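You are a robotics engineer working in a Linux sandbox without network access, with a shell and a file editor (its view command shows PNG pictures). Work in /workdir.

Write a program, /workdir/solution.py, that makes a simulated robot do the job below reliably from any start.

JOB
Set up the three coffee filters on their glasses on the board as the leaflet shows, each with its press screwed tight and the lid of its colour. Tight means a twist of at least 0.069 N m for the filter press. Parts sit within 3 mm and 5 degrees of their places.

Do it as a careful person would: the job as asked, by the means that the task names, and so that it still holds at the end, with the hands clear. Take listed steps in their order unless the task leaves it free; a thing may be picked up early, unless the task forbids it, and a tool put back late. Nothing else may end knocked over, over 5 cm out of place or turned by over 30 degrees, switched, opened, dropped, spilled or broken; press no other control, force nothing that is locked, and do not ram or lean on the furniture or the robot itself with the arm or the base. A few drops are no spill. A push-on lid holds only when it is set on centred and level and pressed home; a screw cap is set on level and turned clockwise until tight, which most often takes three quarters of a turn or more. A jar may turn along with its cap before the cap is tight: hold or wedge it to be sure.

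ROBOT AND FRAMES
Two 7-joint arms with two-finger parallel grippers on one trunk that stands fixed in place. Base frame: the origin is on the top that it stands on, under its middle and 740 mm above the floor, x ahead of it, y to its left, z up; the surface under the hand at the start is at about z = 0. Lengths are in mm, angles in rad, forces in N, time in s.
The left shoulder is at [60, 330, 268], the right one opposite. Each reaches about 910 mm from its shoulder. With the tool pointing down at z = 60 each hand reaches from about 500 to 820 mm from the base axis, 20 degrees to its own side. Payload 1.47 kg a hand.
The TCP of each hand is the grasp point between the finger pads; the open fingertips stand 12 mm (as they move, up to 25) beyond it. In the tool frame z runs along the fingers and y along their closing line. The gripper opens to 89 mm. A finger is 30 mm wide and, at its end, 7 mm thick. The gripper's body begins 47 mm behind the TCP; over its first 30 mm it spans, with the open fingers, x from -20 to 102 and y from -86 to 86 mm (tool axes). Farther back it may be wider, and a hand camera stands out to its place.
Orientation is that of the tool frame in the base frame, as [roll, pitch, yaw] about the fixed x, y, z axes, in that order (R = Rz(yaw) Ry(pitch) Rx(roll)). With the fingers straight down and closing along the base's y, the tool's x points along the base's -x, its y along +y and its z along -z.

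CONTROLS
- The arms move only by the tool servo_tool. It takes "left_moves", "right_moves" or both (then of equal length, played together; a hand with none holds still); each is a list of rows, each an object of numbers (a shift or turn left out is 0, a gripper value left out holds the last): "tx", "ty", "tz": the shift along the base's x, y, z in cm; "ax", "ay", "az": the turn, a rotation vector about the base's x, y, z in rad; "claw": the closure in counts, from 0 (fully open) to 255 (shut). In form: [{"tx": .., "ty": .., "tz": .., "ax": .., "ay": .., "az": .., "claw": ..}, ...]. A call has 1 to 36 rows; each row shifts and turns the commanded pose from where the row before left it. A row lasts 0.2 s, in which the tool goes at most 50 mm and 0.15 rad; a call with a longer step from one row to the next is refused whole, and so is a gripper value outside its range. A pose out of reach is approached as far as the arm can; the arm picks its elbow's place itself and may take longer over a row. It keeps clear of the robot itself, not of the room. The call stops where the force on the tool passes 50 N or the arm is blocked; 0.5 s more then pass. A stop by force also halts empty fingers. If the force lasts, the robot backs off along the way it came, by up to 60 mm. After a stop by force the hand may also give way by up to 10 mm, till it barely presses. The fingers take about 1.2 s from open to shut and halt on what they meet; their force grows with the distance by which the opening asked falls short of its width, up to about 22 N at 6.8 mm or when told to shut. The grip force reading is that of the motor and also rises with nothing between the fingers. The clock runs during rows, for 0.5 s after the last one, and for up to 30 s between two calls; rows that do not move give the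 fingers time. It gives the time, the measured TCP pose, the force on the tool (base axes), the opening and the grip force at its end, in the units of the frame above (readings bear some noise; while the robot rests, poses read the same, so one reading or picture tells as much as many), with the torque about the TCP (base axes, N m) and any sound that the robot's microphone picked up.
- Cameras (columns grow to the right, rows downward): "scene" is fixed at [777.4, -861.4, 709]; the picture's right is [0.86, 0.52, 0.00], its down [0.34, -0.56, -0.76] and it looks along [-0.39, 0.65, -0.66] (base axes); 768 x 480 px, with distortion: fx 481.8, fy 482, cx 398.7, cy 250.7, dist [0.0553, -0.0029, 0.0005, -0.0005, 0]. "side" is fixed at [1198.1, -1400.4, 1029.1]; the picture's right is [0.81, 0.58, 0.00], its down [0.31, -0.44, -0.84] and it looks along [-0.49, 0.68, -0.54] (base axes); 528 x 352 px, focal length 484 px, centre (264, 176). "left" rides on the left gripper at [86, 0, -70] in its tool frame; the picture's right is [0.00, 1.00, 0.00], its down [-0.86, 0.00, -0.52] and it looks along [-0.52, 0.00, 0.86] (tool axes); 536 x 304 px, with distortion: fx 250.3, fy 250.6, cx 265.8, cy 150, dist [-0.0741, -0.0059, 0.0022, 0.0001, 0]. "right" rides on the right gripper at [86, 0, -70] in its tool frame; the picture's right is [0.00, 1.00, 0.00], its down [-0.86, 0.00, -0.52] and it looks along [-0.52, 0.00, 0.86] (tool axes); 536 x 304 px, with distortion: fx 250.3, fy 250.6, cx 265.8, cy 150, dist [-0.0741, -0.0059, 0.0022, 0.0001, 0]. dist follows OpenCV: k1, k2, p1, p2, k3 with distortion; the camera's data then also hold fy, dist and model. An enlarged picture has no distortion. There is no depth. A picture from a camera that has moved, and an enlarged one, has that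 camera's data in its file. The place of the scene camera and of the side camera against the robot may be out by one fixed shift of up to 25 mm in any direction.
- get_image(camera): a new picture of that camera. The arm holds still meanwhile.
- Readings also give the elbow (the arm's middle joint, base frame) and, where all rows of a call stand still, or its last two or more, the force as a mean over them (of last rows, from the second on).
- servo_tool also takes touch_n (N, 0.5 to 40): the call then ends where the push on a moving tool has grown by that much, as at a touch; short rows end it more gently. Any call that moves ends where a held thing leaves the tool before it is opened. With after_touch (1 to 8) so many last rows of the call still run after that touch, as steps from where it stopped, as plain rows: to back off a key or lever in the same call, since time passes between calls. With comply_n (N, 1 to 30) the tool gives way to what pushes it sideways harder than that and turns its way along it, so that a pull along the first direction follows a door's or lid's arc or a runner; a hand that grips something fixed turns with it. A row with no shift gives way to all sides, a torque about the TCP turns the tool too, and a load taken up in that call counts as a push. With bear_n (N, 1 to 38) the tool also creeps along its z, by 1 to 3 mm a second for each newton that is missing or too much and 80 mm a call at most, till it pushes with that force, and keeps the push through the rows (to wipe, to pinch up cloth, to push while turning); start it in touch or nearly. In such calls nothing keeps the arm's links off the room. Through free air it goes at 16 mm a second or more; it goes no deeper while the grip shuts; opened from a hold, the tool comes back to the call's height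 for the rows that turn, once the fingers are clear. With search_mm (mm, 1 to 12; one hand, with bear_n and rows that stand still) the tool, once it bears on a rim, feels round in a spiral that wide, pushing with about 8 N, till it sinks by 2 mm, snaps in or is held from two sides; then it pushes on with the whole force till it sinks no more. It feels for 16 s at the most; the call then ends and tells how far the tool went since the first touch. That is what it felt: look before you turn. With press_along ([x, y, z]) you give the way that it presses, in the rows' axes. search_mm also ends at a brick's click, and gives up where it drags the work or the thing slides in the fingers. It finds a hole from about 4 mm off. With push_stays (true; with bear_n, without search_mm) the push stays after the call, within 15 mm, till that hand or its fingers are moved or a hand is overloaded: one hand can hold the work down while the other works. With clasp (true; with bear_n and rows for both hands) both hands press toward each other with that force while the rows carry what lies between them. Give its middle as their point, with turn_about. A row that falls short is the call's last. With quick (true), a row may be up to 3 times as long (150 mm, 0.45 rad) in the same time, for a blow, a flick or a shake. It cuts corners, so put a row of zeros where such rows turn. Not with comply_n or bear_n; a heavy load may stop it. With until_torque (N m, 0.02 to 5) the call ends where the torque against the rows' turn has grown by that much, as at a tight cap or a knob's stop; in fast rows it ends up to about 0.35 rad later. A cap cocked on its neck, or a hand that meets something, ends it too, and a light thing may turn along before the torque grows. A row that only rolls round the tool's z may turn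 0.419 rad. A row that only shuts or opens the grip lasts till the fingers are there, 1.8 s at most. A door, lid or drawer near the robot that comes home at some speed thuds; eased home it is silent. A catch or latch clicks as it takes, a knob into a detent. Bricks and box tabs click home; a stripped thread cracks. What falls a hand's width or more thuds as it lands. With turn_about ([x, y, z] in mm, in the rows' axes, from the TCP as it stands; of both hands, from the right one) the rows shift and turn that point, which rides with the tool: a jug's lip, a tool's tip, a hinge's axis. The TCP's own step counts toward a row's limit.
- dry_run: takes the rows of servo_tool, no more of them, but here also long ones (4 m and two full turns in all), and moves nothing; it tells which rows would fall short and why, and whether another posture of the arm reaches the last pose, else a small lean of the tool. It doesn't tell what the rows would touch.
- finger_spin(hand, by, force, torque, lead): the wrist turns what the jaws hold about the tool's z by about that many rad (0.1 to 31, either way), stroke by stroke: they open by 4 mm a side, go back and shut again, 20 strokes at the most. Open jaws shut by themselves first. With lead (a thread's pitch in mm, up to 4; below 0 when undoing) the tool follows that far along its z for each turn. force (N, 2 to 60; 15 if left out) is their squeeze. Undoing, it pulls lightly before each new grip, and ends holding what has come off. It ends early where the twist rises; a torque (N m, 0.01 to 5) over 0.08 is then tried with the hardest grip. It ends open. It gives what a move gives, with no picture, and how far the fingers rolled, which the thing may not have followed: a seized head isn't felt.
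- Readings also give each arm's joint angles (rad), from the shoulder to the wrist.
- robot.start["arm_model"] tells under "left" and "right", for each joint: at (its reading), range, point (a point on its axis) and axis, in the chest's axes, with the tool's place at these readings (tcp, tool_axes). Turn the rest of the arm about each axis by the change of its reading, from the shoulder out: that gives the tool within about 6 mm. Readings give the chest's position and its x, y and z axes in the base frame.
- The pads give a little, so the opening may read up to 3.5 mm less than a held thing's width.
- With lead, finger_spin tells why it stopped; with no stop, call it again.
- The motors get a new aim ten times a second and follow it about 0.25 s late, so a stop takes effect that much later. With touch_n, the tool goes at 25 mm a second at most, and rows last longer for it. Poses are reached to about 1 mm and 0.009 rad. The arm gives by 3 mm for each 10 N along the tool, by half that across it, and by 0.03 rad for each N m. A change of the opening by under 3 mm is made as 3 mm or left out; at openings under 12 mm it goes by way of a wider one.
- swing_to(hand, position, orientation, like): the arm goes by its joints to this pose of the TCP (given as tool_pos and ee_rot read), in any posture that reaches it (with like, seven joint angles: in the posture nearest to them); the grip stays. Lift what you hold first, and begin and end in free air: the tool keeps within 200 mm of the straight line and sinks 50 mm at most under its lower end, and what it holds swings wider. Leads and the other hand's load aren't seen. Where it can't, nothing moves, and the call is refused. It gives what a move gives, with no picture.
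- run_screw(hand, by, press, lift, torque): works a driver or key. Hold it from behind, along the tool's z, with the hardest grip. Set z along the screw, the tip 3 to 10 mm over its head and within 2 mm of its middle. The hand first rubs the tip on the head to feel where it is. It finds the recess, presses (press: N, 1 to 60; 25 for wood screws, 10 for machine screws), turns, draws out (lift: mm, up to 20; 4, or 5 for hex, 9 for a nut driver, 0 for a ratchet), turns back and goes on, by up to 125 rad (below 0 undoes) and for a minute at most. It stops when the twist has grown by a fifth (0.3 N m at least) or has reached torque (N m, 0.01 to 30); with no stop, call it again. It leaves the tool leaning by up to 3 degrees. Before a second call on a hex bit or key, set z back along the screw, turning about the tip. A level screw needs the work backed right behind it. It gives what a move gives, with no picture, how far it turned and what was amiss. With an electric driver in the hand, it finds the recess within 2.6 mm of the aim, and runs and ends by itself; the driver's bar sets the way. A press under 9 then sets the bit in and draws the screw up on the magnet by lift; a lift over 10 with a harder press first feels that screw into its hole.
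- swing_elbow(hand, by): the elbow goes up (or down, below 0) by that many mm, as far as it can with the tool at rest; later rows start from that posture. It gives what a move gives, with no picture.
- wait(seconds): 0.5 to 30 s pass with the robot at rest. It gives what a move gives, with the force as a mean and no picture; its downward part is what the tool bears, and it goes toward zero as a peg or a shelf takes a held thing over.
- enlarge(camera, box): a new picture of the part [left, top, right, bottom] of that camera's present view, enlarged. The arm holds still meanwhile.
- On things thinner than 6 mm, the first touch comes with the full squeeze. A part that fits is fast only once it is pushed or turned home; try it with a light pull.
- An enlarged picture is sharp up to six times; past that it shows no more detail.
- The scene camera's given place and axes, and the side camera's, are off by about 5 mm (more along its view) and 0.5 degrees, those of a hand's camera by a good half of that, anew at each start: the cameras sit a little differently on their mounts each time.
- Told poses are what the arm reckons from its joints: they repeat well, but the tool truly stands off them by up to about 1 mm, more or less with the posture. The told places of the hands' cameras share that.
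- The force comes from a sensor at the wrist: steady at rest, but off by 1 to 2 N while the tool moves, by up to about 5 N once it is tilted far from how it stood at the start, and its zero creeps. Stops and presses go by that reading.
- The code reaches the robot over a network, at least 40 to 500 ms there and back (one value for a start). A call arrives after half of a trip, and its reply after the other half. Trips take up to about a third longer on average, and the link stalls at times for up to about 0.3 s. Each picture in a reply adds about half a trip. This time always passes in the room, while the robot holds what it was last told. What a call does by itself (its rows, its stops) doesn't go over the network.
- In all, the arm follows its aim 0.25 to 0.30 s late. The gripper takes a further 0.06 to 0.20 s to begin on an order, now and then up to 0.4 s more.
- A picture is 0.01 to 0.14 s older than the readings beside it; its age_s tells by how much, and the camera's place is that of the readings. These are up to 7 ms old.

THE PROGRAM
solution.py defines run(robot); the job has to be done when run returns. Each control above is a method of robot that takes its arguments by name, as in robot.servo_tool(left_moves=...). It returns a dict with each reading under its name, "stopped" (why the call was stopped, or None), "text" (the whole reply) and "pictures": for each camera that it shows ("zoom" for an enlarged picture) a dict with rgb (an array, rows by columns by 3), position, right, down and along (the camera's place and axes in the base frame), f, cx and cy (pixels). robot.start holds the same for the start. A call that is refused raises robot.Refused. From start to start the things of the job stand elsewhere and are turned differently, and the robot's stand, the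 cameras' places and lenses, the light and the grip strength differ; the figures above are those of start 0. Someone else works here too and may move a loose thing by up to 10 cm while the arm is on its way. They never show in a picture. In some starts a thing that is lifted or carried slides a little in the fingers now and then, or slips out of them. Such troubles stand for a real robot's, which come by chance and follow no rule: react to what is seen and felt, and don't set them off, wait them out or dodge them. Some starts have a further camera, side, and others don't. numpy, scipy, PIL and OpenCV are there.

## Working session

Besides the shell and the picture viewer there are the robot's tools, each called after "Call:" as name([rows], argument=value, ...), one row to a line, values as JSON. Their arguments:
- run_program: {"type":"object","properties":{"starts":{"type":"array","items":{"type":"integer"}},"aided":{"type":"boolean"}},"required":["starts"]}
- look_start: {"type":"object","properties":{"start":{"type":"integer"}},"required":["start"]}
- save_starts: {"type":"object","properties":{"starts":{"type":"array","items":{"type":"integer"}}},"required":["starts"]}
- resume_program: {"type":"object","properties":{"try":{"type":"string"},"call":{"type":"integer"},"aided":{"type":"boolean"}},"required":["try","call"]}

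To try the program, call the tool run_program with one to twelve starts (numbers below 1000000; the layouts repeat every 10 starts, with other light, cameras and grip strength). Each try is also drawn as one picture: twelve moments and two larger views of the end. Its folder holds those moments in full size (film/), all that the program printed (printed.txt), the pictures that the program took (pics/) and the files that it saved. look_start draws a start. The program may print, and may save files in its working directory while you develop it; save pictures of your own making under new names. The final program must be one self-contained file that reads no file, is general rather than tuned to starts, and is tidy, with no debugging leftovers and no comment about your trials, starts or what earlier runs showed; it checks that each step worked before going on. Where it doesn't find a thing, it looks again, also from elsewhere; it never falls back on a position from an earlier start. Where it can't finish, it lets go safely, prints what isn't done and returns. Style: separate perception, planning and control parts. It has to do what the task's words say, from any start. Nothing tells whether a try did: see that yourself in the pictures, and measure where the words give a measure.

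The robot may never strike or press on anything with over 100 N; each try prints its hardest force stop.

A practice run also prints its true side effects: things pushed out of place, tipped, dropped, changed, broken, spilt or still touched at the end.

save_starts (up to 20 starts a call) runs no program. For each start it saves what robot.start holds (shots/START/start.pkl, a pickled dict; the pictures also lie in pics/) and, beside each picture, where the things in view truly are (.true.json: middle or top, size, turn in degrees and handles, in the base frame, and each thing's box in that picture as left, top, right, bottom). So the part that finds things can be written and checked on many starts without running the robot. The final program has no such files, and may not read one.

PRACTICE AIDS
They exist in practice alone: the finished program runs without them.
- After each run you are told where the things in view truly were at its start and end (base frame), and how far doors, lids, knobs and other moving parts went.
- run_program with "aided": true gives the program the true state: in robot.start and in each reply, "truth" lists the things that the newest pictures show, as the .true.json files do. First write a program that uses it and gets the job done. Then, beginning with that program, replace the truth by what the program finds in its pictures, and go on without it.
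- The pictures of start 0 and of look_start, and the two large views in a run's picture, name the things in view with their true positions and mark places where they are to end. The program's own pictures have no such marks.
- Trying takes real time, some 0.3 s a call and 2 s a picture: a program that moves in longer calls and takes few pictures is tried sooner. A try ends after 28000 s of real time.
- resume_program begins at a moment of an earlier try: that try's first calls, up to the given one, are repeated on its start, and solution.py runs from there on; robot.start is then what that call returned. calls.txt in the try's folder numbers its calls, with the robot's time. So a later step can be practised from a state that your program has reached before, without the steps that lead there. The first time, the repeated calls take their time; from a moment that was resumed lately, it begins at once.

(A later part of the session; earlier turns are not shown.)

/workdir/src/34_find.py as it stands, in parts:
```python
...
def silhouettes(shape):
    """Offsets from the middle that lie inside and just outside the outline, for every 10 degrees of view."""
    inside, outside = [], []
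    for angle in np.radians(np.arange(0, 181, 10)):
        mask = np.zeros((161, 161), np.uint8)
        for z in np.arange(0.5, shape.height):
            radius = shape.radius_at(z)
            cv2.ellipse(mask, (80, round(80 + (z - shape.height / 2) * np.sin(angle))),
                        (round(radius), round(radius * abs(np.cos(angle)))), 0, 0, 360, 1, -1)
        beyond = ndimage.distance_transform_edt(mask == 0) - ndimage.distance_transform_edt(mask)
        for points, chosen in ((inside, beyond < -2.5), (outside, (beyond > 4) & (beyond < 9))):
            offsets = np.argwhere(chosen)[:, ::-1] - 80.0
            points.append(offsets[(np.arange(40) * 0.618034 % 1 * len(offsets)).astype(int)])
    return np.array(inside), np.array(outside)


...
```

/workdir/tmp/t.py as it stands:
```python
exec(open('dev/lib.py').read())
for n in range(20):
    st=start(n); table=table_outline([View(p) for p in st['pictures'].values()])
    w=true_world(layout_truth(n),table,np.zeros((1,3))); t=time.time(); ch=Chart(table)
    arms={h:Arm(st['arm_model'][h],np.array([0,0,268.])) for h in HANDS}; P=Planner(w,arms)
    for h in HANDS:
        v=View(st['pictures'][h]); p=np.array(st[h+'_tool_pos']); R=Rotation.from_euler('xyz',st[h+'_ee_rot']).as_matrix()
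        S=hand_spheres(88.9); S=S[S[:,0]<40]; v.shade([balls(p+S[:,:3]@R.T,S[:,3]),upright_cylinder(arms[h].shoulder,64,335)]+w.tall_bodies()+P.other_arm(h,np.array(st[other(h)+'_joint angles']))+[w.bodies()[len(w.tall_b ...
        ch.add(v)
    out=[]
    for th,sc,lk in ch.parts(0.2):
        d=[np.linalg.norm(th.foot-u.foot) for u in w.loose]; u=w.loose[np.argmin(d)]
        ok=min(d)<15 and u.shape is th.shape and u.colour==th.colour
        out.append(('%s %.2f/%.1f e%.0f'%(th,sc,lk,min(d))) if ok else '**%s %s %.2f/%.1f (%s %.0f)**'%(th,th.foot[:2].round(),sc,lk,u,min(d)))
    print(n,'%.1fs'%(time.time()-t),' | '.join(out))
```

```bash
cd /workdir && sed -i 's/for z in np.arange(0.5, shape.height):/for z in np.arange(0.25, shape.height, 0.5):/' src/34_find.py && python3 tmp/t.py
```

```text
0 1.2s blue cup 0.88/1.9 e2 | red cup 0.86/1.5 e1 | press 0.85/2.0 e1 | press 0.85/1.7 e2 | press 0.82/1.3 e3 | glass 0.75/1.0 e2 | gold cup 0.67/0.5 e3 | **press [ 630. -328.] 0.44/0.5 (red cup 44)** | **glass [458. -64.] 0.40/1.0 (glass 124)** | **glass [ 578. -148.] 0.37/1.0 (blue cup 125)** | **glass [ 762. -724.] 0.34/0.4 (press 236)** | **glass [374.  -8.] 0.33/0.5 (glass 67)** | **glass [ 618. -180.] 0.30/1.1 (blue cup 113)** | **red lid [ 646. -400.] 0.27/1.3 (red cup 44)** | **gold cup [ 338. -252.] 0.27/0.7 (glass 190)** | **glass [ 626. -244.] 0.27/0.4 (blue cup 80)** | **gold cup [ 426. -304.] 0.26/0.6 (blue cup 129)** | **gold cup [ 274. -184.] 0.26/0.1 (gold lid 130)** | **glass [ 270. -312.] 0.25/0.8 (press 211)** | **glass [ 658. -212.] 0.25/0.7 (blue cup 123)** | **glass [454. 364.] 0.25/0.8 (glass 319)** | **glass [ 506. -304.] 0.24/2.0 (blue cup 56)** | **press [ 258. -264.] 0.23/0.6 (gold lid 193)**
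1 0.6s red lid 0.77/1.9 e3 | glass 0.69/2.0 e7 | glass 0.69/1.5 e6 | gold lid 0.68/1.1 e6 | blue lid 0.63/0.6 e5 | glass 0.51/0.5 e4 | **press [656. -24.] 0.35/1.0 (red lid 45)** | **glass [ 576. -228.] 0.28/1.3 (glass 81)** | **glass [ 448. -236.] 0.28/0.6 (glass 138)** | **glass [ 668. -228.] 0.28/0.7 (glass 66)** | **press [ 604. -164.] 0.25/1.8 (glass 50)** | **glass [ 388. -232.] 0.23/0.8 (blue cup 162)** | **press [ 864. -188.] 0.21/0.4 (glass 59)**
2 0.6s red lid 0.74/1.5 e5 | glass 0.70/1.8 e4 | gold lid 0.66/1.8 e3 | glass 0.57/0.9 e4 | glass 0.55/1.5 e6 | **glass [ 536. -210.] 0.38/1.0 (glass 107)** | **gold cup [632.  30.] 0.33/1.0 (gold lid 47)** | **glass [ 648. -186.] 0.33/0.8 (glass 73)** | **glass [ 580. -202.] 0.29/0.8 (glass 78)** | **press [776. -78.] 0.26/0.8 (glass 52)** | **glass [ 428. -238.] 0.23/0.9 (glass 208)** | **press [ 656. -142.] 0.22/1.7 (glass 54)** | **press [808. -78.] 0.22/0.5 (glass 48)** | **press [476. -22.] 0.21/0.3 (glass 166)** | **blue lid [792.  98.] 0.21/0.5 (blue lid 42)** | **press [ 868. -142.] 0.21/0.4 (glass 72)**
3 0.6s glass 0.74/1.8 e3 | blue cup 0.70/1.0 e6 | **glass [728. -56.] 0.64/0.6 (glass 16)** | red lid 0.59/0.6 e7 | blue lid 0.59/0.7 e9 | gold lid 0.58/0.6 e9 | **glass [876. -20.] 0.45/0.3 (glass 19)** | **glass [ 532. -232.] 0.34/0.5 (glass 150)** | **glass [808. -32.] 0.32/0.4 (glass 51)** | **glass [ 592. -228.] 0.31/0.5 (glass 127)** | **glass [ 384. -236.] 0.28/1.0 (blue cup 98)** | **glass [ 672. -236.] 0.26/0.3 (glass 149)** | **glass [ 436. -232.] 0.25/1.0 (blue cup 124)** | **press [788. -76.] 0.24/0.5 (glass 79)** | **glass [ 312. -220.] 0.23/1.0 (blue cup 81)** | **press [668. -92.] 0.22/1.4 (glass 57)** | **press [ 660. -136.] 0.22/1.4 (glass 64)** | **press [500. -40.] 0.21/0.9 (glass 123)**
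4 0.6s glass 0.77/1.1 e3 | gold lid 0.74/1.9 e3 | glass 0.66/1.0 e6 | glass 0.65/1.2 e3 | blue lid 0.63/0.5 e4 | **press [300. -34.] 0.48/1.0 (blue cup 60)** | **red lid [720. 122.] 0.38/0.7 (red lid 27)** | **blue cup [300. -86.] 0.38/0.9 (blue cup 16)** | **glass [ 552. -222.] 0.37/0.6 (glass 76)** | **glass [ 460. -230.] 0.36/0.8 (glass 159)** | **press [ 772. -166.] 0.30/0.8 (glass 75)** | **glass [ 320. -234.] 0.28/1.0 (blue cup 146)** | **gold cup [396.  70.] 0.24/0.6 (blue cup 196)** | **glass [788. -78.] 0.22/0.5 (glass 62)** | **press [ 816. -198.] 0.20/0.6 (glass 119)** | **gold cup [452.  86.] 0.20/2.0 (gold lid 198)**
5 0.6s glass 0.65/1.0 e5 | gold lid 0.64/2.0 e9 | red lid 0.58/0.5 e9 | blue lid 0.53/0.3 e9 | glass 0.45/0.8 e4 | glass 0.45/0.5 e8 | **glass [ 380. -234.] 0.32/0.7 (red cup 214)** | **glass [ 604. -218.] 0.30/1.1 (glass 123)** | **glass [ 496. -226.] 0.29/1.1 (glass 175)** | **glass [284.  14.] 0.27/0.8 (press 97)** | **press [468. -62.] 0.26/1.0 (glass 148)** | **press [ 644. -114.] 0.25/1.0 (glass 37)** | **gold cup [316. -98.] 0.23/0.4 (blue cup 142)** | **glass [ 324. -230.] 0.22/0.4 (red cup 161)** | **glass [892. 382.] 0.20/0.2 (red lid 317)**
6 0.7s glass 0.72/2.0 e4 | blue lid 0.72/0.8 e4 | glass 0.71/1.6 e4 | glass 0.70/1.2 e10 | red lid 0.63/1.0 e6 | gold lid 0.60/1.0 e9 | **blue lid [232.  50.] 0.54/0.6 (blue cup 20)** | **glass [332. 102.] 0.46/0.9 (blue cup 126)** | **gold cup [292. 286.] 0.42/0.8 (press 201)** | **glass [500. 258.] 0.33/0.6 (glass 130)** | **glass [264. 366.] 0.30/0.8 (red lid 183)** | **press [692. 342.] 0.30/0.6 (glass 81)** | **press [532. 362.] 0.27/2.0 (glass 48)** | **glass [432. 190.] 0.23/0.6 (glass 207)** | **glass [288.  58.] 0.23/0.3 (blue cup 74)** | **glass [668. 814.] 0.21/0.5 (blue lid 240)**
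7 0.9s blue lid 0.81/1.6 e5 | glass 0.76/2.0 e1 | red lid 0.76/1.9 e3 | glass 0.72/1.7 e3 | glass 0.70/0.6 e5 | gold lid 0.67/1.0 e7 | **gold cup [354. 208.] 0.35/0.8 (gold lid 167)** | **glass [ 470. -232.] 0.34/1.0 (red cup 291)** | **glass [478. 104.] 0.30/1.6 (glass 212)** | **glass [354.  24.] 0.30/0.7 (blue cup 102)** | **press [822. 388.] 0.29/0.4 (glass 65)** | **glass [434.  76.] 0.29/1.1 (blue cup 194)** | **glass [678. 796.] 0.28/0.7 (blue lid 313)** | **press [658. 336.] 0.28/1.5 (glass 55)** | **gold cup [430. 248.] 0.27/0.6 (glass 132)** | **glass [346. 328.] 0.27/2.0 (gold lid 51)** | **glass [618. 184.] 0.27/0.4 (glass 137)** | **press [398.  56.] 0.26/0.5 (blue cup 154)** | **press [586. 260.] 0.23/1.9 (glass 56)** | **glass [ 442. -400.] 0.23/0.9 (red cup 387)** | **glass [638. 824.] 0.22/0.7 (blue lid 337)**
8 0.8s blue lid 0.76/1.3 e3 | red lid 0.75/1.8 e4 | gold lid 0.75/2.0 e1 | blue cup 0.70/1.0 e1 | glass 0.64/1.7 e4 | glass 0.63/1.3 e3 | glass 0.51/0.6 e2 | **press [186. 118.] 0.41/0.4 (press 15)** | **glass [626. 286.] 0.37/0.5 (glass 59)** | **glass [446.  -6.] 0.34/1.0 (blue cup 91)** | **glass [686. 258.] 0.33/0.3 (glass 125)** | **glass [598. 166.] 0.31/0.9 (glass 145)** | **glass [510.  70.] 0.30/1.4 (blue cup 188)** | **gold cup [290. 190.] 0.30/0.4 (press 141)** | **glass [546. 102.] 0.29/1.1 (glass 208)** | **glass [646. 222.] 0.28/0.6 (glass 114)** | **glass [690. 374.] 0.24/0.3 (glass 70)** | **gold cup [482. 234.] 0.24/0.4 (glass 116)** | **gold cup [374. 242.] 0.23/1.3 (gold lid 202)** | **gold lid [386. 178.] 0.21/0.2 (press 224)**
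9 0.6s glass 0.79/1.0 e2 | press 0.79/1.0 e4 | glass 0.78/1.0 e3 | glass 0.77/1.0 e3 | press 0.73/0.8 e4 | gold cup 0.69/0.6 e10 | press 0.64/0.6 e9 | **gold lid [ 494. -590.] 0.45/0.5 (gold cup 37)** | **press [526. 214.] 0.43/1.0 (glass 40)** | **press [554. 446.] 0.40/1.0 (glass 258)** | **glass [518.  -2.] 0.39/1.0 (glass 89)** | **glass [ 530. -298.] 0.38/0.6 (blue cup 146)** | **press [674. 462.] 0.37/0.6 (glass 323)** | **glass [ 534. -246.] 0.32/0.9 (glass 192)** | **press [514. 118.] 0.32/1.0 (glass 48)** | **gold cup [ 322. -318.] 0.30/0.2 (press 122)** | **glass [ 306. -466.] 0.30/1.0 (press 43)** | **glass [ 266. -570.] 0.30/0.9 (press 53)** | **glass [ 530. -102.] 0.30/0.8 (glass 78)** | **press [ 386. -410.] 0.30/0.6 (press 54)** | **glass [  82. -418.] 0.30/0.9 (press 121)** | **press [ 474. -554.] 0.27/0.3 (gold cup 44)** | **glass [  46. -446.] 0.26/0.9 (press 135)** | **press [ 114. -386.] 0.23/0.4 (press 128)** | **press [ 530. -162.] 0.23/0.8 (glass 117)** | **glass [518. 410.] 0.22/0.7 (glass 216)**
10 0.9s blue cup 0.85/2.0 e4 | red cup 0.84/1.8 e5 | press 0.77/1.0 e7 | gold cup 0.77/1.1 e7 | press 0.77/0.9 e6 | press 0.76/1.0 e5 | **press [336. -70.] 0.50/0.6 (glass 8)** | **press [ 704. -322.] 0.41/0.6 (gold cup 72)** | **gold lid [ 772. -386.] 0.40/0.5 (gold cup 47)** | **glass [468. -70.] 0.40/1.3 (glass 134)** | **gold cup [ 360. -254.] 0.40/0.4 (blue cup 191)** | **glass [ 584. -154.] 0.38/0.9 (blue cup 121)** | **glass [ 584. -530.] 0.36/1.0 (press 44)** | **glass [ 632. -230.] 0.34/0.7 (blue cup 91)** | **gold cup [ 424. -306.] 0.34/0.6 (blue cup 131)** | **press [ 668. -390.] 0.33/1.5 (red cup 57)** | **glass [ 296. -330.] 0.27/0.6 (press 180)** | **glass [ 592. -330.] 0.27/1.9 (red cup 45)** | **glass [ 772. -694.] 0.27/0.4 (press 218)** |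 **glass [388. -30.] 0.26/0.4 (glass 63)** | **press [ 632. -334.] 0.23/1.8 (red cup 39)** | **glass [ 624. -178.] 0.23/0.7 (blue cup 118)** | **glass [ 612. -426.] 0.22/1.8 (red cup 57)** | **press [512. -98.] 0.21/0.4 (blue cup 176)**
11 0.6s red lid 0.74/1.7 e8 | glass 0.70/1.8 e3 | glass 0.62/1.2 e2 | blue lid 0.60/0.5 e3 | gold lid 0.58/0.8 e2 | **glass [ 826. -168.] 0.50/0.4 (glass 17)** | **glass [ 770. -164.] 0.36/0.6 (glass 39)** | **blue lid [ 286. -108.] 0.31/0.4 (blue cup 35)** | **glass [ 430. -232.] 0.31/0.9 (glass 150)** | **glass [ 554. -232.] 0.29/0.7 (glass 82)** | **press [ 598. -172.] 0.27/1.6 (glass 47)** | **glass [ 658. -220.] 0.26/1.1 (glass 62)** | **glass [ 322. -228.] 0.25/1.0 (blue cup 114)** | **glass [ 606. -228.] 0.25/1.0 (glass 93)** | **press [ 774. -248.] 0.20/0.2 (glass 89)**
12 0.6s red lid 0.74/1.2 e3 | glass 0.68/1.8 e2 | blue lid 0.66/0.8 e5 | glass 0.57/1.0 e4 | gold lid 0.55/0.8 e6 | glass 0.45/0.4 e4 | **glass [ 642. -188.] 0.34/0.7 (glass 71)** | **glass [ 522. -216.] 0.31/1.2 (glass 120)** | **glass [ 422. -244.] 0.31/0.8 (glass 216)** | **glass [ 574. -204.] 0.30/1.5 (glass 82)** | **press [758. -84.] 0.26/0.5 (glass 53)** | **press [ 650. -144.] 0.25/1.5 (glass 49)** | **glass [ 322. -260.] 0.24/1.0 (red cup 195)**
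13 0.6s glass 0.74/1.8 e9 | blue cup 0.69/1.7 e4 | blue lid 0.65/0.8 e7 | gold lid 0.63/1.4 e9 | glass 0.63/0.6 e14 | red lid 0.57/0.6 e9 | **glass [878. -22.] 0.48/0.3 (glass 21)** | **glass [ 558. -234.] 0.34/1.4 (glass 140)** | **glass [ 426. -234.] 0.30/0.9 (blue cup 119)** | **press [ 662. -138.] 0.28/1.5 (glass 67)** | **glass [ 662. -226.] 0.27/1.1 (glass 136)** | **glass [906. 414.] 0.25/0.2 (red lid 275)** | **glass [310.  74.] 0.24/0.8 (press 65)** | **glass [ 322. -230.] 0.24/0.8 (blue cup 87)** | **press [510. -42.] 0.23/1.0 (glass 113)** | **press [782. -78.] 0.23/0.5 (glass 73)** | **press [822. -70.] 0.22/0.4 (glass 62)**
14 0.6s red lid 0.68/0.7 e6 | blue lid 0.68/0.7 e8 | glass 0.67/1.8 e7 | glass 0.66/1.4 e6 | gold lid 0.65/2.0 e7 | glass 0.60/1.5 e6 | **glass [ 534. -224.] 0.39/0.7 (glass 91)** | **glass [674.  20.] 0.34/0.6 (gold lid 58)** | **press [786. -48.] 0.33/0.6 (blue lid 58)** | **press [ 762. -160.] 0.29/1.1 (glass 67)** | **glass [ 482. -220.] 0.25/1.0 (glass 135)** | **press [ 794. -172.] 0.24/0.9 (glass 96)** | **press [814. -80.] 0.22/0.5 (glass 88)**
15 0.6s gold lid 0.72/2.0 e4 | glass 0.70/1.9 e8 | red lid 0.69/0.7 e6 | glass 0.55/1.5 e3 | blue lid 0.50/0.4 e8 | glass 0.48/0.5 e6 | **glass [ 494. -224.] 0.32/0.6 (glass 175)** | **glass [ 594. -220.] 0.32/0.7 (glass 126)** | **glass [654. 388.] 0.31/0.9 (gold lid 295)** | **press [770. -28.] 0.29/0.6 (glass 67)** | **glass [ 378. -224.] 0.26/0.9 (red cup 209)** | **press [806. -20.] 0.21/0.5 (glass 64)** | **glass [698. 392.] 0.21/0.7 (red lid 292)** | **glass [ 442. -216.] 0.20/1.0 (glass 209)**
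16 0.8s glass 0.87/2.0 e2 | glass 0.84/1.7 e2 | glass 0.83/1.5 e2 | blue lid 0.77/1.1 e4 | gold lid 0.65/2.0 e6 | **glass [380. 434.] 0.45/0.9 (gold lid 57)** | **red lid [372. 530.] 0.39/0.8 (red lid 18)** | **glass [432. 194.] 0.37/0.9 (glass 203)** | **glass [508. 266.] 0.32/0.4 (glass 123)** | **press [700. 522.] 0.32/1.3 (glass 56)** | **glass [396. 158.] 0.31/0.5 (blue cup 207)** | **press [676. 338.] 0.30/1.0 (glass 68)** | **glass [324. 186.] 0.28/1.0 (blue cup 168)** | **glass [632. 846.] 0.26/0.7 (blue lid 261)** | **press [872. 614.] 0.26/0.4 (glass 251)** | **press [668. 370.] 0.26/1.6 (glass 51)** | **press [532. 382.] 0.24/1.9 (glass 40)** | **glass [352. 122.] 0.23/0.5 (blue cup 152)** | **glass [768.  78.] 0.23/0.3 (glass 331)** | **glass [712. 762.] 0.22/0.5 (blue lid 216)** | **press [724. 490.] 0.20/1.2 (glass 74)** | **press [500. 446.] 0.20/1.9 (glass 59)**
17 0.7s blue lid 0.81/1.7 e1 | glass 0.76/2.0 e4 | glass 0.74/2.0 e1 | glass 0.73/0.8 e5 | red lid 0.71/1.0 e2 | **press [358. 306.] 0.38/1.0 (gold lid 76)** | **glass [454.  90.] 0.34/0.8 (blue cup 218)** | **glass [706. 790.] 0.33/0.6 (blue lid 312)** | **glass [366. 354.] 0.32/1.0 (gold lid 49)** | **glass [602. 182.] 0.29/0.8 (glass 132)** | **gold cup [442. 286.] 0.26/0.4 (glass 109)** | **press [894. 598.] 0.25/0.4 (glass 254)** | **press [670. 358.] 0.22/1.8 (glass 58)** | **press [818. 338.] 0.22/0.5 (glass 76)** | **gold cup [394. 190.] 0.22/1.0 (glass 193)** | **press [602. 278.] 0.21/2.0 (glass 58)** | **glass [658. 830.] 0.20/0.7 (blue lid 344)**
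18 0.9s blue lid 0.78/1.0 e1 | glass 0.75/2.0 e7 | red lid 0.75/1.0 e4 | gold lid 0.72/2.0 e3 | glass 0.70/1.3 e4 | glass 0.64/1.9 e1 | **glass [628. 190.] 0.36/0.8 (glass 131)** | **glass [444. -10.] 0.35/0.9 (blue cup 87)** | **gold cup [384. 202.] 0.34/0.4 (glass 215)** | **glass [540.  90.] 0.34/1.3 (glass 220)** | **glass [ 496. -214.] 0.32/1.0 (blue cup 204)** | **red lid [ 544. -298.] 0.31/1.0 (blue cup 300)** | **blue cup [396. -54.] 0.31/0.9 (blue cup 27)** | **glass [348. 310.] 0.28/0.9 (gold lid 180)** | **red lid [ 476. -370.] 0.28/1.0 (blue cup 334)** | **red lid [ 504. -338.] 0.28/1.0 (blue cup 314)** | **press [344. 270.] 0.27/1.0 (gold lid 205)** | **glass [ 580. -262.] 0.26/1.0 (blue cup 296)** | **gold cup [476. 242.] 0.26/0.5 (glass 116)** | **glass [400.  10.] 0.26/1.0 (blue cup 71)** | **glass [336. 714.] 0.25/0.2 (red lid 257)** | **press [676. 390.] 0.22/1.6 (glass 55)** | **glass [696. 766.] 0.22/0.4 (blue lid 271)** | **press [620. 306.] 0.21/2.0 (glass 49)**
19 0.7s glass 0.83/2.0 e3 | glass 0.80/1.0 e4 | glass 0.79/1.0 e4 | gold cup 0.76/1.0 e6 | blue cup 0.70/1.0 e1 | red cup 0.69/1.0 e5 | blue lid 0.68/0.7 e2 | **press [540. 220.] 0.41/1.0 (glass 55)** | **press [ 408. -560.] 0.40/1.0 (red cup 54)** | **glass [ 532. -316.] 0.37/2.0 (blue cup 132)** | **press [512. 452.] 0.37/0.9 (glass 257)** | **glass [536. -96.] 0.36/0.6 (glass 82)** | **press [520. 124.] 0.35/1.0 (glass 56)** | **glass [ 696. -844.] 0.35/0.5 (gold cup 345)** | **glass [ 564. -832.] 0.34/0.8 (gold cup 260)** | **glass [ 544. -380.] 0.34/1.2 (blue cup 98)** | **glass [528.  -4.] 0.31/0.6 (glass 95)** | **glass [320.  -8.] 0.30/0.8 (gold lid 142)** | **glass [652. 452.] 0.29/0.5 (glass 303)** | **glass [ 532. -268.] 0.29/2.0 (blue cup 174)** | **glass [428. 404.] 0.28/1.0 (blue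 lid 209)** | **press [ 500. -844.] 0.27/0.8 (gold cup 253)** | **press [464. 452.] 0.27/1.0 (glass 257)** | **glass [ 476. -812.] 0.25/0.4 (gold cup 218)** | **glass [ 536. -148.] 0.24/1.2 (glass 110)** | **press [ 424. -464.] 0.24/1.0 (red cup 49)** | **press [ 368. -440.] 0.22/1.0 (press 28)** | **press [460. -12.] 0.21/2.0 (glass 57)** | **glass [ 780. -560.] 0.21/0.4 (gold cup 325)** | **gold cup [328. -88.] 0.20/0.3 (glass 132)**
```

```bash
cd /workdir && cat dev/e8.py; echo ------; cat dev/e9.py; echo -----; cat dev/e4.py; ls runs/016_start3 runs/017_start3; cut -c1-230 runs/016_start3/out.txt | head -70
```

```text
def run(robot):
    b=Bot(robot); A=np.array; h='right'; o='left'
    ring=A([453.6,25.6,0.])
    def state():
        b.call('get_image',camera=h); T=[t for t in b.st['truth'] if np.linalg.norm((A(t['centre'])-ring)[:2])<10]; print('      ',[(t['name'],t['centre'],t['yaw'],t['tilt'],t['foot_top_z']) for t in T][1:],'tool yaw %.1f'%np.degrees(b.st['right_ee_rot'][2]))
    def go(tag,rows,**k):
        r=b.call('servo_tool',right_moves=rows,**k); b.show(tag,h,r); return r
    try:
        b.gap(h,32); b.gap(o,64); p,R=b.pose(o); b.move(o,p-70*R[:,2],R); state()
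        b.move(h,ring+UP*192,tool_axes(.5,0)); b.gap(h,0); b.zoom(o,ring+UP*140,80)
        go('touch',[dict(tz=-.2)]*10,touch_n=3); b.zoom(o,ring+UP*140,80)
        for F in (15,25,34):
            go('bear',[dict()]*4,bear_n=F)
            for i in range(3):
                go('step',[dict(az=-.04)]*4+[dict()]*3,bear_n=F)
            state(); b.zoom(o,ring+UP*140,80)
        go('lift',[dict(tz=.5)]*8); state()
    finally:
        b.save()
------
def run(robot):
    b=Bot(robot); A=np.array; h='left'; o='right'
    ring=A([453.4,26.8,0.]); P=A([703,47,0.])
    b.T=[t for t in b.T if t['name'] in('leaflet','serving board')]; b.extra.append(upright_cylinder(ring,30,160))
    def state(P):
        b.call('get_image',camera=h); T=[t for t in b.st['truth'] if np.linalg.norm((A(t['centre'])-P)[:2])<12]; print('      ',[(t['name'],t['centre'],t['yaw'],t['tilt'],t['foot_top_z']) for t in T])
    try:
        b.move(o,ring+UP*300); b.goto(o,[400,-150,400])
        p,R=b.pose(h); b.move(h,p-60*R[:,2]+UP*60,R)
        b.look(h,P+UP*20,200,[np.pi-.4,np.pi-.8,np.pi-1.2,1.5],np.radians(-40)); b.zoom(h,P+UP*20,70)
        R=b.goto(h,P+UP*130,-.4); b.gap(h,40); state(P); b.zoom(h,P+UP*20,70)
        b.move(h,P+UP*55,R,step=12); b.zoom(h,P+UP*20,70); b.gap(h,0); b.zoom(h,P+UP*20,70)
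        b.move(h,P+UP*150,R)
        C=A([560,100,330.]); b.goto(h,C+UP*35,1.6)
        for tilt in (-1.03,-1.6):
            b.look(o,C,190,[np.pi+.9,np.pi+1.1,np.pi+.7,np.pi+1.3],tilt); b.zoom(o,C,70)
        state(C)
        b.look(o,ring+UP*160,250,[np.pi+.9,np.pi+.6,np.pi+1.2],-.9)
        R=b.goto(h,ring+UP*240,1.0); b.zoom(o,ring+UP*160,100)
        b.move(h,ring+UP*212,R); b.move(h,ring+UP*180,R,step=2,touch_n=3); b.zoom(o,ring+UP*160,100); state(ring)
        b.gap(h,40); b.zoom(o,ring+UP*160,100); state(ring); b.move(h,ring+UP*240,R); b.zoom(h,ring+UP*160,100); b.gap(h,0)
        b.move(h,ring+UP*190,R,step=2,touch_n=3)
        r=b.call('servo_tool',left_moves=[dict()]*6,bear_n=20); b.show('bear',h,r); state(ring); b.zoom(o,ring+UP*160,100)
        r=b.call('servo_tool',left_moves=[dict(tz=1)]*6); state(ring); b.zoom(o,ring+UP*160,100)
    finally:
        b.save()
-----
def run(robot):
    b=Bot(robot); A=np.array; h='right'
    ring=A([453.6,25.4,0.])
    def find(name,P):
        b.call('get_image',camera=h); T=[t for t in b.st['truth'] if name in t['name']]
        t=min(T,key=lambda t:np.linalg.norm(A(t['centre'])-P)); print(t); return A(t['centre'])*[1,1,0]
    try:
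        b.goto('left',[330,330,420]); 
        def carry(P,zg,open_,zplace,name,hi,release=True):
            R=b.goto(h,P+UP*150); b.gap(h,open_); P=find(name,P)
            b.move(h,P+UP*(zg+70),R); b.zoom(h,P+UP*zg/2,100)
            b.move(h,P+UP*zg,R,step=15); b.gap(h,0); b.zoom(h,P+UP*zg/2,100)
            b.move(h,P+UP*200,R)
            R=b.goto(h,ring+UP*(zplace+zg+50),0.8)
            b.move(h,ring+UP*(zplace+zg+15),R)
            b.move(h,ring+UP*(zplace+zg-15),R,step=2,touch_n=3)
            b.call('wait',seconds=.5); b.show('wait',h,b.st)
            if release:
                b.gap(h,open_); b.move(h,ring+UP*(zplace+zg+90),R); b.zoom(h,ring+UP*(zplace+zg-10),90)
            find(name,ring)
            b.extra.append(upright_cylinder(ring,30,zplace+hi))
        carry(A([606,-102,0.]),65,85,22,'glass',75)
        carry(A([346,-146,0.]),48,85,91,'blue filter cup',54)
        carry(A([237,-26,0.]),62,45,115,'press',46,False)
        b.zoom(h,ring+UP*130,90)
        def spin(**k):
            r=b.call('finger_spin',hand=h,**k); b.show('spin %s'%k,h,r); print({k:v for k,v in r.items() if not k.startswith(('left','right','chest','text','truth'))})
            b.call('get_image',camera=h); print([(t['name'],t['centre'],t['yaw'],t['foot_top_z'],t['tilt']) for t in b.st['truth'] if np.linalg.norm((A(t['centre'])-ring)[:2])<10])
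        for i in range(5): spin(by=3.14,force=15,torque=0.12,lead=1.0)
    finally:
        b.save()
runs/016_start3:
calls.txt
film
film.png
log.pkl
out.txt
pics
printed.txt
solution.py

runs/017_start3:
calls.txt
film
film.png
log.pkl
out.txt
pics
printed.txt
solution.py
1 move [453.4  26.8 300. ] right p [453.3, 26.7, 299.2] F [-0.3, 0.0, 0.0] T [0.0, -0.05, -0.01] gap 0.0 22.9 t 258.0  []
2 goto [ 400. -150.  400.] n=1 right p [399.8, -150.2, 399.8] F [-0.8, -0.1, 0.0] T [0.02, -0.11, -0.01] gap 0.0 21.9 t 260.8  []
3 move [468.3  159.95 207.73] left p [468.0, 160.2, 207.7] F [5.9, -2.1, 1.6] T [0.29, 0.13, -0.92] gap 64.0 0.0 t 262.3  []
no look -0.4 (array([-99., -99., -99., -99., -99.]), array([False, False, False, False, False]))
no look 0 (array([-99., -99., -99., -99., -99.]), array([False, False, False, False, False]))
```

```bash
cd /workdir && cat dev/e7.py; cut -c1-200 runs/014_start3/out.txt | head -75; cut -c1-200 runs/015_start3/out.txt | head -40
```

```text
def run(robot):
    b=Bot(robot); A=np.array; h='right'; o='left'
    ring=A([453.6,25.4,0.])
    def state():
        b.call('get_image',camera=h); T=[t for t in b.st['truth'] if np.linalg.norm((A(t['centre'])-ring)[:2])<10]; print('      ',[(t['name'],t['centre'],t['yaw'],t['tilt'],t['foot_top_z']) for t in T][1:],'tool yaw %.1f'%np.degrees(b.st['right_ee_rot'][2]))
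    def go(tag,rows,**k):
        r=b.call('servo_tool',right_moves=rows,**k); b.show(tag,h,r); print('          holder',b.st['left_ft_force'],b.st['left_wrist_torque'],'yaw',b.st['right_ee_rot'][2]); return r
    try:
        b.gap(o,0); state()
        go('back',[dict(az=.3)]*2)
        for s in range(10):
            go('shut',[dict(claw=255)])
            r=go('turn',[dict(az=-.2,tz=-.003)]*13,until_torque=.05); state()
            if r['stopped']: break
            go('back',[dict(claw=163)]+[dict(az=.4,tz=.003)]*6+[dict(az=.2)])
        go('rest',[dict()]*3)
        go('back',[dict(claw=163)]); go('rest',[dict()]*3)
        b.move(h,ring+UP*172,tool_axes(.5,0)); go('rest',[dict()]*3); state()
        go('shut',[dict(claw=255)]); go('rest',[dict()]*3)
        for i in range(24):
            go('step',[dict(az=-.03)]*2+[dict()]*3)
            if i%3==2: state()
        for i in range(12):
            go('undo',[dict(az=.02)]*2+[dict()]*3)
            if i%3==2: state()
    finally:
        b.save()
1 gap 0 left p [454.8, 33.7, 124.9] F [5.9, -1.5, 2.1] T [0.31, 0.12, -0.91] gap 48.5 27.3 t 82.0  []
       [('small glass', [454.0, 27.0, 58.0], -164.0, 0, [20.0, 95.0]), ('blue filter cup', [454.0, 26.0, 116.0], -168.0, 0, [89.0, 143.0]), ('filter press', [454.0, 26.0, 137.0], 154.0, 0, [114.0, 160
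3 back right p [454.1, 24.8, 173.0] F [-0.4, -0.5, 0.4] T [0.06, -0.08, 0.0] gap 31.4 0.1 t 83.3  []
          holder [5.8, -1.5, 1.8] [0.29, 0.12, -0.89] yaw 0.506
4 shut right p [452.8, 24.8, 172.9] F [-1.1, 0.7, 0.2] T [0.08, -0.08, 0.0] gap 18.9 27.9 t 84.8  []
          holder [6.5, -2.3, 1.7] [0.3, 0.13, -0.91] yaw 0.505
5 turn right p [453.7, 25.8, 173.4] F [1.1, 3.0, 0.2] T [0.13, -0.01, 0.01] gap 18.9 28.2 t 88.0  []
          holder [4.3, -4.5, 3.0] [0.34, -0.1, -0.93] yaw -2.101
       [('small glass', [453.0, 26.0, 58.0], -164.0, 1, [20.0, 96.0]), ('blue filter cup', [453.0, 24.0, 117.0], -168.0, 0, [90.0, 144.0]), ('filter press', [452.0, 24.0, 137.0], 5.0, 0, [114.0, 160.0
7 back right p [453.3, 25.5, 173.6] F [-0.4, -0.4, 0.3] T [0.06, -0.07, 0.0] gap 31.4 0.2 t 90.9  []
          holder [5.5, -1.8, 1.5] [0.28, 0.11, -0.87] yaw 0.509
8 shut right p [453.4, 25.3, 173.4] F [0.0, -0.6, 0.7] T [-0.01, -0.08, -0.02] gap 18.9 28.1 t 92.4  []
          holder [5.2, -1.5, 1.5] [0.28, 0.1, -0.86] yaw 0.499
9 turn right p [453.8, 25.4, 172.8] F [2.0, 2.6, 0.3] T [0.07, -0.02, 0.01] gap 18.9 27.8 t 97.4  []
          holder [3.7, -4.3, 2.3] [0.39, -0.05, -0.95] yaw -2.099
       [('small glass', [453.0, 26.0, 58.0], -164.0, 0, [20.0, 95.0]), ('blue filter cup', [453.0, 25.0, 117.0], -168.0, 0, [89.0, 144.0]), ('filter press', [453.0, 25.0, 136.0], -144.0, 0, [113.0, 15
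11 back right p [453.3, 25.2, 173.8] F [-0.6, -0.4, 0.6] T [0.06, -0.1, -0.01] gap 31.4 0.0 t 100.3  []
          holder [5.6, -1.9, 1.6] [0.29, 0.11, -0.88] yaw 0.51
12 shut right p [453.4, 25.0, 173.6] F [-0.7, -0.3, 0.5] T [0.04, -0.1, 0.01] gap 18.9 28.1 t 101.7  []
          holder [5.6, -1.9, 1.6] [0.29, 0.11, -0.89] yaw 0.508
13 turn right p [454.0, 25.3, 173.5] F [1.7, 2.4, 0.3] T [0.04, -0.08, 0.01] gap 18.9 27.1 t 105.4  []
          holder [3.4, -4.1, 2.4] [0.38, -0.04, -0.9] yaw -2.101
       [('small glass', [453.0, 26.0, 58.0], -164.0, 0, [20.0, 95.0]), ('blue filter cup', [453.0, 25.0, 117.0], -168.0, 0, [89.0, 144.0]), ('filter press', [453.0, 25.0, 136.0], 66.0, 0, [113.0, 159.
15 back right p [453.6, 25.2, 173.6] F [-0.5, -0.1, 0.3] T [0.01, -0.07, 0.0] gap 31.4 0.2 t 108.3  []
          holder [5.8, -2.4, 1.8] [0.33, 0.11, -0.91] yaw 0.506
16 shut right p [453.7, 25.2, 173.6] F [-0.8, -0.1, 0.2] T [0.0, -0.13, 0.0] gap 18.9 28.5 t 109.6  []
          holder [5.8, -2.2, 1.7] [0.31, 0.1, -0.93] yaw 0.504
17 turn right p [453.9, 25.3, 173.3] F [2.1, 1.9, 0.4] T [0.07, -0.08, 0.01] gap 18.9 28.1 t 114.5  []
          holder [3.0, -3.9, 1.7] [0.33, -0.04, -0.92] yaw -2.094
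       [('small glass', [453.0, 26.0, 58.0], -164.0, 0, [20.0, 95.0]), ('blue filter cup', [453.0, 25.0, 116.0], -168.0, 0, [89.0, 144.0]), ('filter press', [453.0, 25.0, 136.0], -82.0, 0, [112.0, 159
19 back right p [453.3, 25.5, 173.2] F [-0.6, 0.0, 0.3] T [0.01, -0.08, -0.01] gap 31.4 0.1 t 117.4  []
          holder [5.7, -1.7, 1.6] [0.29, 0.11, -0.89] yaw 0.508
20 shut right p [453.4, 25.2, 173.0] F [-0.3, -0.3, 0.4] T [-0.05, -0.09, 0.0] gap 18.9 28.3 t 118.9  []
          holder [5.5, -1.3, 1.3] [0.24, 0.11, -0.91] yaw 0.504
21 turn right p [453.8, 25.8, 173.0] F [2.3, 2.2, 0.3] T [0.15, -0.01, 0.01] gap 18.9 27.8 t 123.4  []
          holder [3.4, -3.8, 3.5] [0.27, -0.07, -0.97] yaw -2.098
       [('small glass', [453.0, 26.0, 58.0], -164.0, 0, [20.0, 95.0]), ('blue filter cup', [453.0, 25.0, 117.0], -168.0, 0, [90.0, 144.0]), ('filter press', [453.0, 25.0, 136.0], 128.0, 0, [113.0, 159
23 back right p [453.1, 25.1, 173.7] F [-0.1, -0.1, 0.3] T [0.02, -0.01, -0.01] gap 32.6 0.2 t 126.1  []
          holder [5.8, -1.9, 1.7] [0.3, 0.12, -0.91] yaw 0.506
24 shut right p [453.3, 25.0, 173.6] F [-0.3, -0.4, 0.2] T [0.02, -0.08, -0.01] gap 18.9 27.8 t 127.6  []
          holder [5.5, -1.6, 1.9] [0.33, 0.11, -0.89] yaw 0.504
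25 turn right p [453.9, 25.6, 173.2] F [1.6, 2.6, 0.1] T [0.07, -0.09, 0.0] gap 18.9 27.8 t 132.4  []
          holder [4.0, -4.2, 1.9] [0.31, -0.01, -0.97] yaw -2.098
       [('small glass', [453.0, 26.0, 58.0], -164.0, 0, [20.0, 96.0]), ('blue filter cup', [453.0, 25.0, 116.0], -168.0, 0, [89.0, 144.0]), ('filter press', [453.0, 25.0, 135.0], -21.0, 0, [112.0, 158
27 back right p [453.3, 24.9, 173.5] F [-0.4, -0.2, 0.4] T [0.04, -0.06, 0.0] gap 31.4 0.0 t 135.2  []
          holder [5.8, -2.2, 1.4] [0.27, 0.12, -0.91] yaw 0.51
28 shut right p [453.1, 24.9, 173.6] F [-0.6, 0.4, 0.4] T [0.0, -0.05, 0.01] gap 18.9 28.0 t 136.7  []
          holder [5.9, -2.2, 1.3] [0.25, 0.12, -0.91] yaw 0.51
29 turn right p [453.7, 25.6, 173.6] F [1.5, 2.4, 0.3] T [0.11, -0.07, 0.01] gap 18.9 28.1 t 139.9  []
          holder [4.0, -4.5, 2.1] [0.38, -0.04, -0.99] yaw -2.103
       [('small glass', [453.0, 26.0, 58.0], -164.0, 0, [20.0, 96.0]), ('blue filter cup', [452.0, 24.0, 117.0], -168.0, 0, [89.0, 144.0]), ('filter press', [452.0, 24.0, 135.0], -170.0, 0, [112.0, 15
31 back right p [453.5, 24.6, 173.5] F [-0.7, 0.2, 0.2] T [-0.02, -0.1, -0.01] gap 31.4 0.1 t 142.9  []
          holder [5.7, -2.1, 1.5] [0.28, 0.12, -0.9] yaw 0.506
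32 shut right p [453.4, 24.7, 173.5] F [-0.7, -0.2, 0.0] T [0.07, -0.09, 0.0] gap 18.9 27.7 t 144.4  []
          holder [5.7, -2.2, 1.4] [0.28, 0.12, -0.88] yaw 0.503
33 turn right p [453.3, 25.0, 173.4] F [-0.5, 0.7, 0.2] T [-0.03, -0.08, -0.09] gap 18.9 28.0 t 145.7 stopped in row 3 (right hand): the torque grew by the amount asked; the commanded pose is now the 
          holder [5.8, -2.8, 1.7] [0.35, 0.1, -0.83] yaw 0.126
       [('small glass', [453.0, 26.0, 58.0], -164.0, 0, [20.0, 95.0]), ('blue filter cup', [454.0, 26.0, 116.0], -168.0, 0, [89.0, 144.0]), ('filter press', [454.0, 26.0, 134.0], 168.0, 0, [111.0, 158
35 rest right p [453.2, 25.1, 173.4] F [-0.3, 0.4, 0.2] T [0.0, -0.1, -0.09] gap 18.9 28.1 t 147.2  []
          holder [5.7, -2.7, 1.5] [0.32, 0.11, -0.86] yaw 0.126
36 back right p [453.2, 25.1, 173.4] F [-0.8, 0.0, 0.2] T [0.0, -0.11, 0.0] gap 31.4 0.1 t 148.5  []
          holder [5.9, -2.4, 1.7] [0.32, 0.11, -0.92] yaw 0.126
37 rest right p [453.2, 25.1, 173.4] F [-0.7, 0.0, 0.4] T [0.0, -0.1, 0.0] gap 31.4 0.1 t 149.8  []
          holder [6.1, -2.1, 1.7] [0.32, 0.12, -0.94] yaw 0.126
38 move [453.6  25.4 172. ] right p [453.2, 25.7, 172.1] F [-0.6, -0.4, 0.3] T [0.07, -0.09, -0.01] gap 31.4 0.0 t 151.1  []
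39 rest right p [453.2, 25.9, 172.2] F [-0.7, -0.2, 0.0] T [0.03, -0.1, 0.0] gap 31.4 0.1 t 152.3  []
          holder [5.9, -2.3, 1.5] [0.29, 0.12, -0.92] yaw 0.494
       [('small glass', [453.0, 26.0, 58.0], -164.0, 0, [20.0, 95.0]), ('blue filter cup', [454.0, 26.0, 116.0], -168.0, 0, [89.0, 144.0]), ('filter press', [454.0, 26.0, 134.0], 168.0, 0, [111.0, 158
41 shut right p [453.4, 25.6, 172.2] F [0.2, -1.3, 0.3] T [0.06, -0.07, -0.04] gap 18.9 27.9 t 154.1  []
          holder [5.4, -1.3, 1.6] [0.28, 0.11, -0.9] yaw 0.501
42 rest right p [453.4, 25.6, 172.2] F [0.2, -1.3, 0.3] T [0.02, -0.1, -0.04] gap 18.9 27.7 t 155.4  []
          holder [5.2, -1.4, 1.5] [0.28, 0.11, -0.89] yaw 0.501
43 step right p [453.3, 25.6, 172.2] F [-0.5, -0.8, 0.4] T [0.04, -0.14, 0.09] gap 18.9 28.4 t 157.1  []
          holder [5.4, -1.5, 1.5] [0.25, 0.1, -1.03] yaw 0.44
44 step right p [453.3, 25.6, 172.2] F [-0.9, -0.3, 0.4] T [0.0, -0.17, 0.11] gap 18.9 27.8 t 158.7  []
1 gap 32 right p [453.5, 25.8, 172.1] F [-0.6, -0.3, 0.2] T [0.04, -0.09, -0.01] gap 31.4 0.1 t 220.0  []
2 gap 64 left p [455.1, 33.3, 125.0] F [5.6, -2.1, 1.7] T [0.31, 0.12, -0.87] gap 64.0 0.1 t 221.3  []
3 move [462.45 101.84 137.17] left p [461.8, 101.9, 137.5] F [6.1, -2.0, 1.3] T [0.25, 0.14, -0.94] gap 64.0 0.0 t 222.6  []
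       [('small glass', [453.0, 26.0, 58.0], -164.0, 0, [20.0, 95.0]), ('blue filter cup', [454.0, 26.0, 116.0], -168.0, 0, [89.0, 143.0]), ('filter press', [454.0, 26.0, 134.0], -180.0, 0, [111.0, 15
5 move [453.6  25.6 192. ] right p [453.5, 25.8, 192.0] F [-0.7, -0.1, 0.2] T [0.03, -0.11, -0.01] gap 31.4 0.1 t 225.1  []
6 gap 0 right p [453.4, 25.9, 191.8] F [-0.4, -0.2, 0.4] T [0.04, -0.06, -0.01] gap 0.0 22.5 t 226.5  []
8 touch right p [453.3, 26.2, 182.1] F [-0.7, -0.5, 0.9] T [0.08, -0.09, -0.01] gap 0.0 22.5 t 228.8 stopped in row 7 (right hand): the force on the tool changed by as much as was asked; the commanded
10 bear right p [455.1, 27.5, 182.3] F [-3.0, -1.9, 16.0] T [-0.06, 0.05, -0.01] gap 0.0 22.5 t 230.6  []
11 step right p [454.8, 27.9, 182.2] F [-2.6, -1.9, 14.6] T [-0.05, 0.07, 0.0] gap 0.0 21.9 t 232.7  []
12 step right p [454.8, 27.7, 182.1] F [-2.9, -2.0, 14.4] T [-0.01, 0.04, 0.04] gap 0.0 21.6 t 234.8  []
13 step right p [454.9, 27.6, 182.0] F [-2.1, -1.8, 15.8] T [-0.07, 0.09, 0.03] gap 0.0 22.2 t 236.8  []
       [('small glass', [453.0, 27.0, 58.0], -167.0, 0, [20.0, 95.0]), ('blue filter cup', [454.0, 28.0, 116.0], -172.0, 0, [89.0, 143.0]), ('filter press', [454.0, 28.0, 134.0], 163.0, 0, [111.0, 157
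16 bear right p [456.4, 28.6, 182.2] F [-4.2, -2.9, 26.0] T [-0.14, 0.14, 0.04] gap 0.0 22.1 t 238.8  []
17 step right p [456.6, 28.6, 182.2] F [-3.7, -3.1, 26.1] T [-0.09, 0.23, 0.07] gap 0.0 21.9 t 240.8  []
18 step right p [456.4, 28.1, 182.2] F [-3.0, -3.3, 24.1] T [-0.05, 0.21, 0.07] gap 0.0 21.9 t 243.0  []
19 step right p [457.1, 28.8, 182.3] F [-3.2, -3.1, 25.6] T [-0.07, 0.1, 0.08] gap 0.0 22.1 t 245.1  []
       [('small glass', [454.0, 28.0, 58.0], -168.0, 1, [19.0, 96.0]), ('blue filter cup', [456.0, 30.0, 117.0], -176.0, 1, [88.0, 145.0]), ('filter press', [456.0, 30.0, 134.0], 146.0, 1, [111.0, 158
22 bear right p [457.9, 29.7, 182.6] F [-3.9, -4.2, 33.8] T [-0.06, 0.22, 0.1] gap 0.0 21.7 t 247.1  []
23 step right p [458.9, 29.5, 182.6] F [-3.4, -3.8, 33.3] T [-0.11, 0.18, 0.11] gap 0.0 22.6 t 249.1  []
24 step right p [459.1, 30.0, 182.7] F [-2.6, -4.3, 33.2] T [-0.1, 0.14, 0.12] gap 0.0 22.3 t 251.2  []
25 step right p [459.4, 29.7, 182.6] F [-2.9, -4.1, 34.4] T [-0.14, 0.09, 0.1] gap 0.0 22.2 t 253.3  []
       [('small glass', [454.0, 28.0, 58.0], -173.0, 3, [19.0, 98.0]), ('blue filter cup', [456.0, 31.0, 117.0], 180.0, 3, [88.0, 146.0]), ('filter press', [457.0, 32.0, 135.0], 141.0, 3, [111.0, 159.
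28 lift right p [453.3, 25.5, 197.9] F [-0.7, -0.1, 0.5] T [0.01, -0.1, -0.01] gap 0.0 22.7 t 256.3  []
       [('small glass', [454.0, 27.0, 58.0], -173.0, 0, [20.0, 95.0]), ('blue filter cup', [453.0, 27.0, 116.0], 179.0, 0, [89.0, 143.0]), ('filter press', [453.0, 27.0, 134.0], 140.0, 0, [111.0, 157.
```

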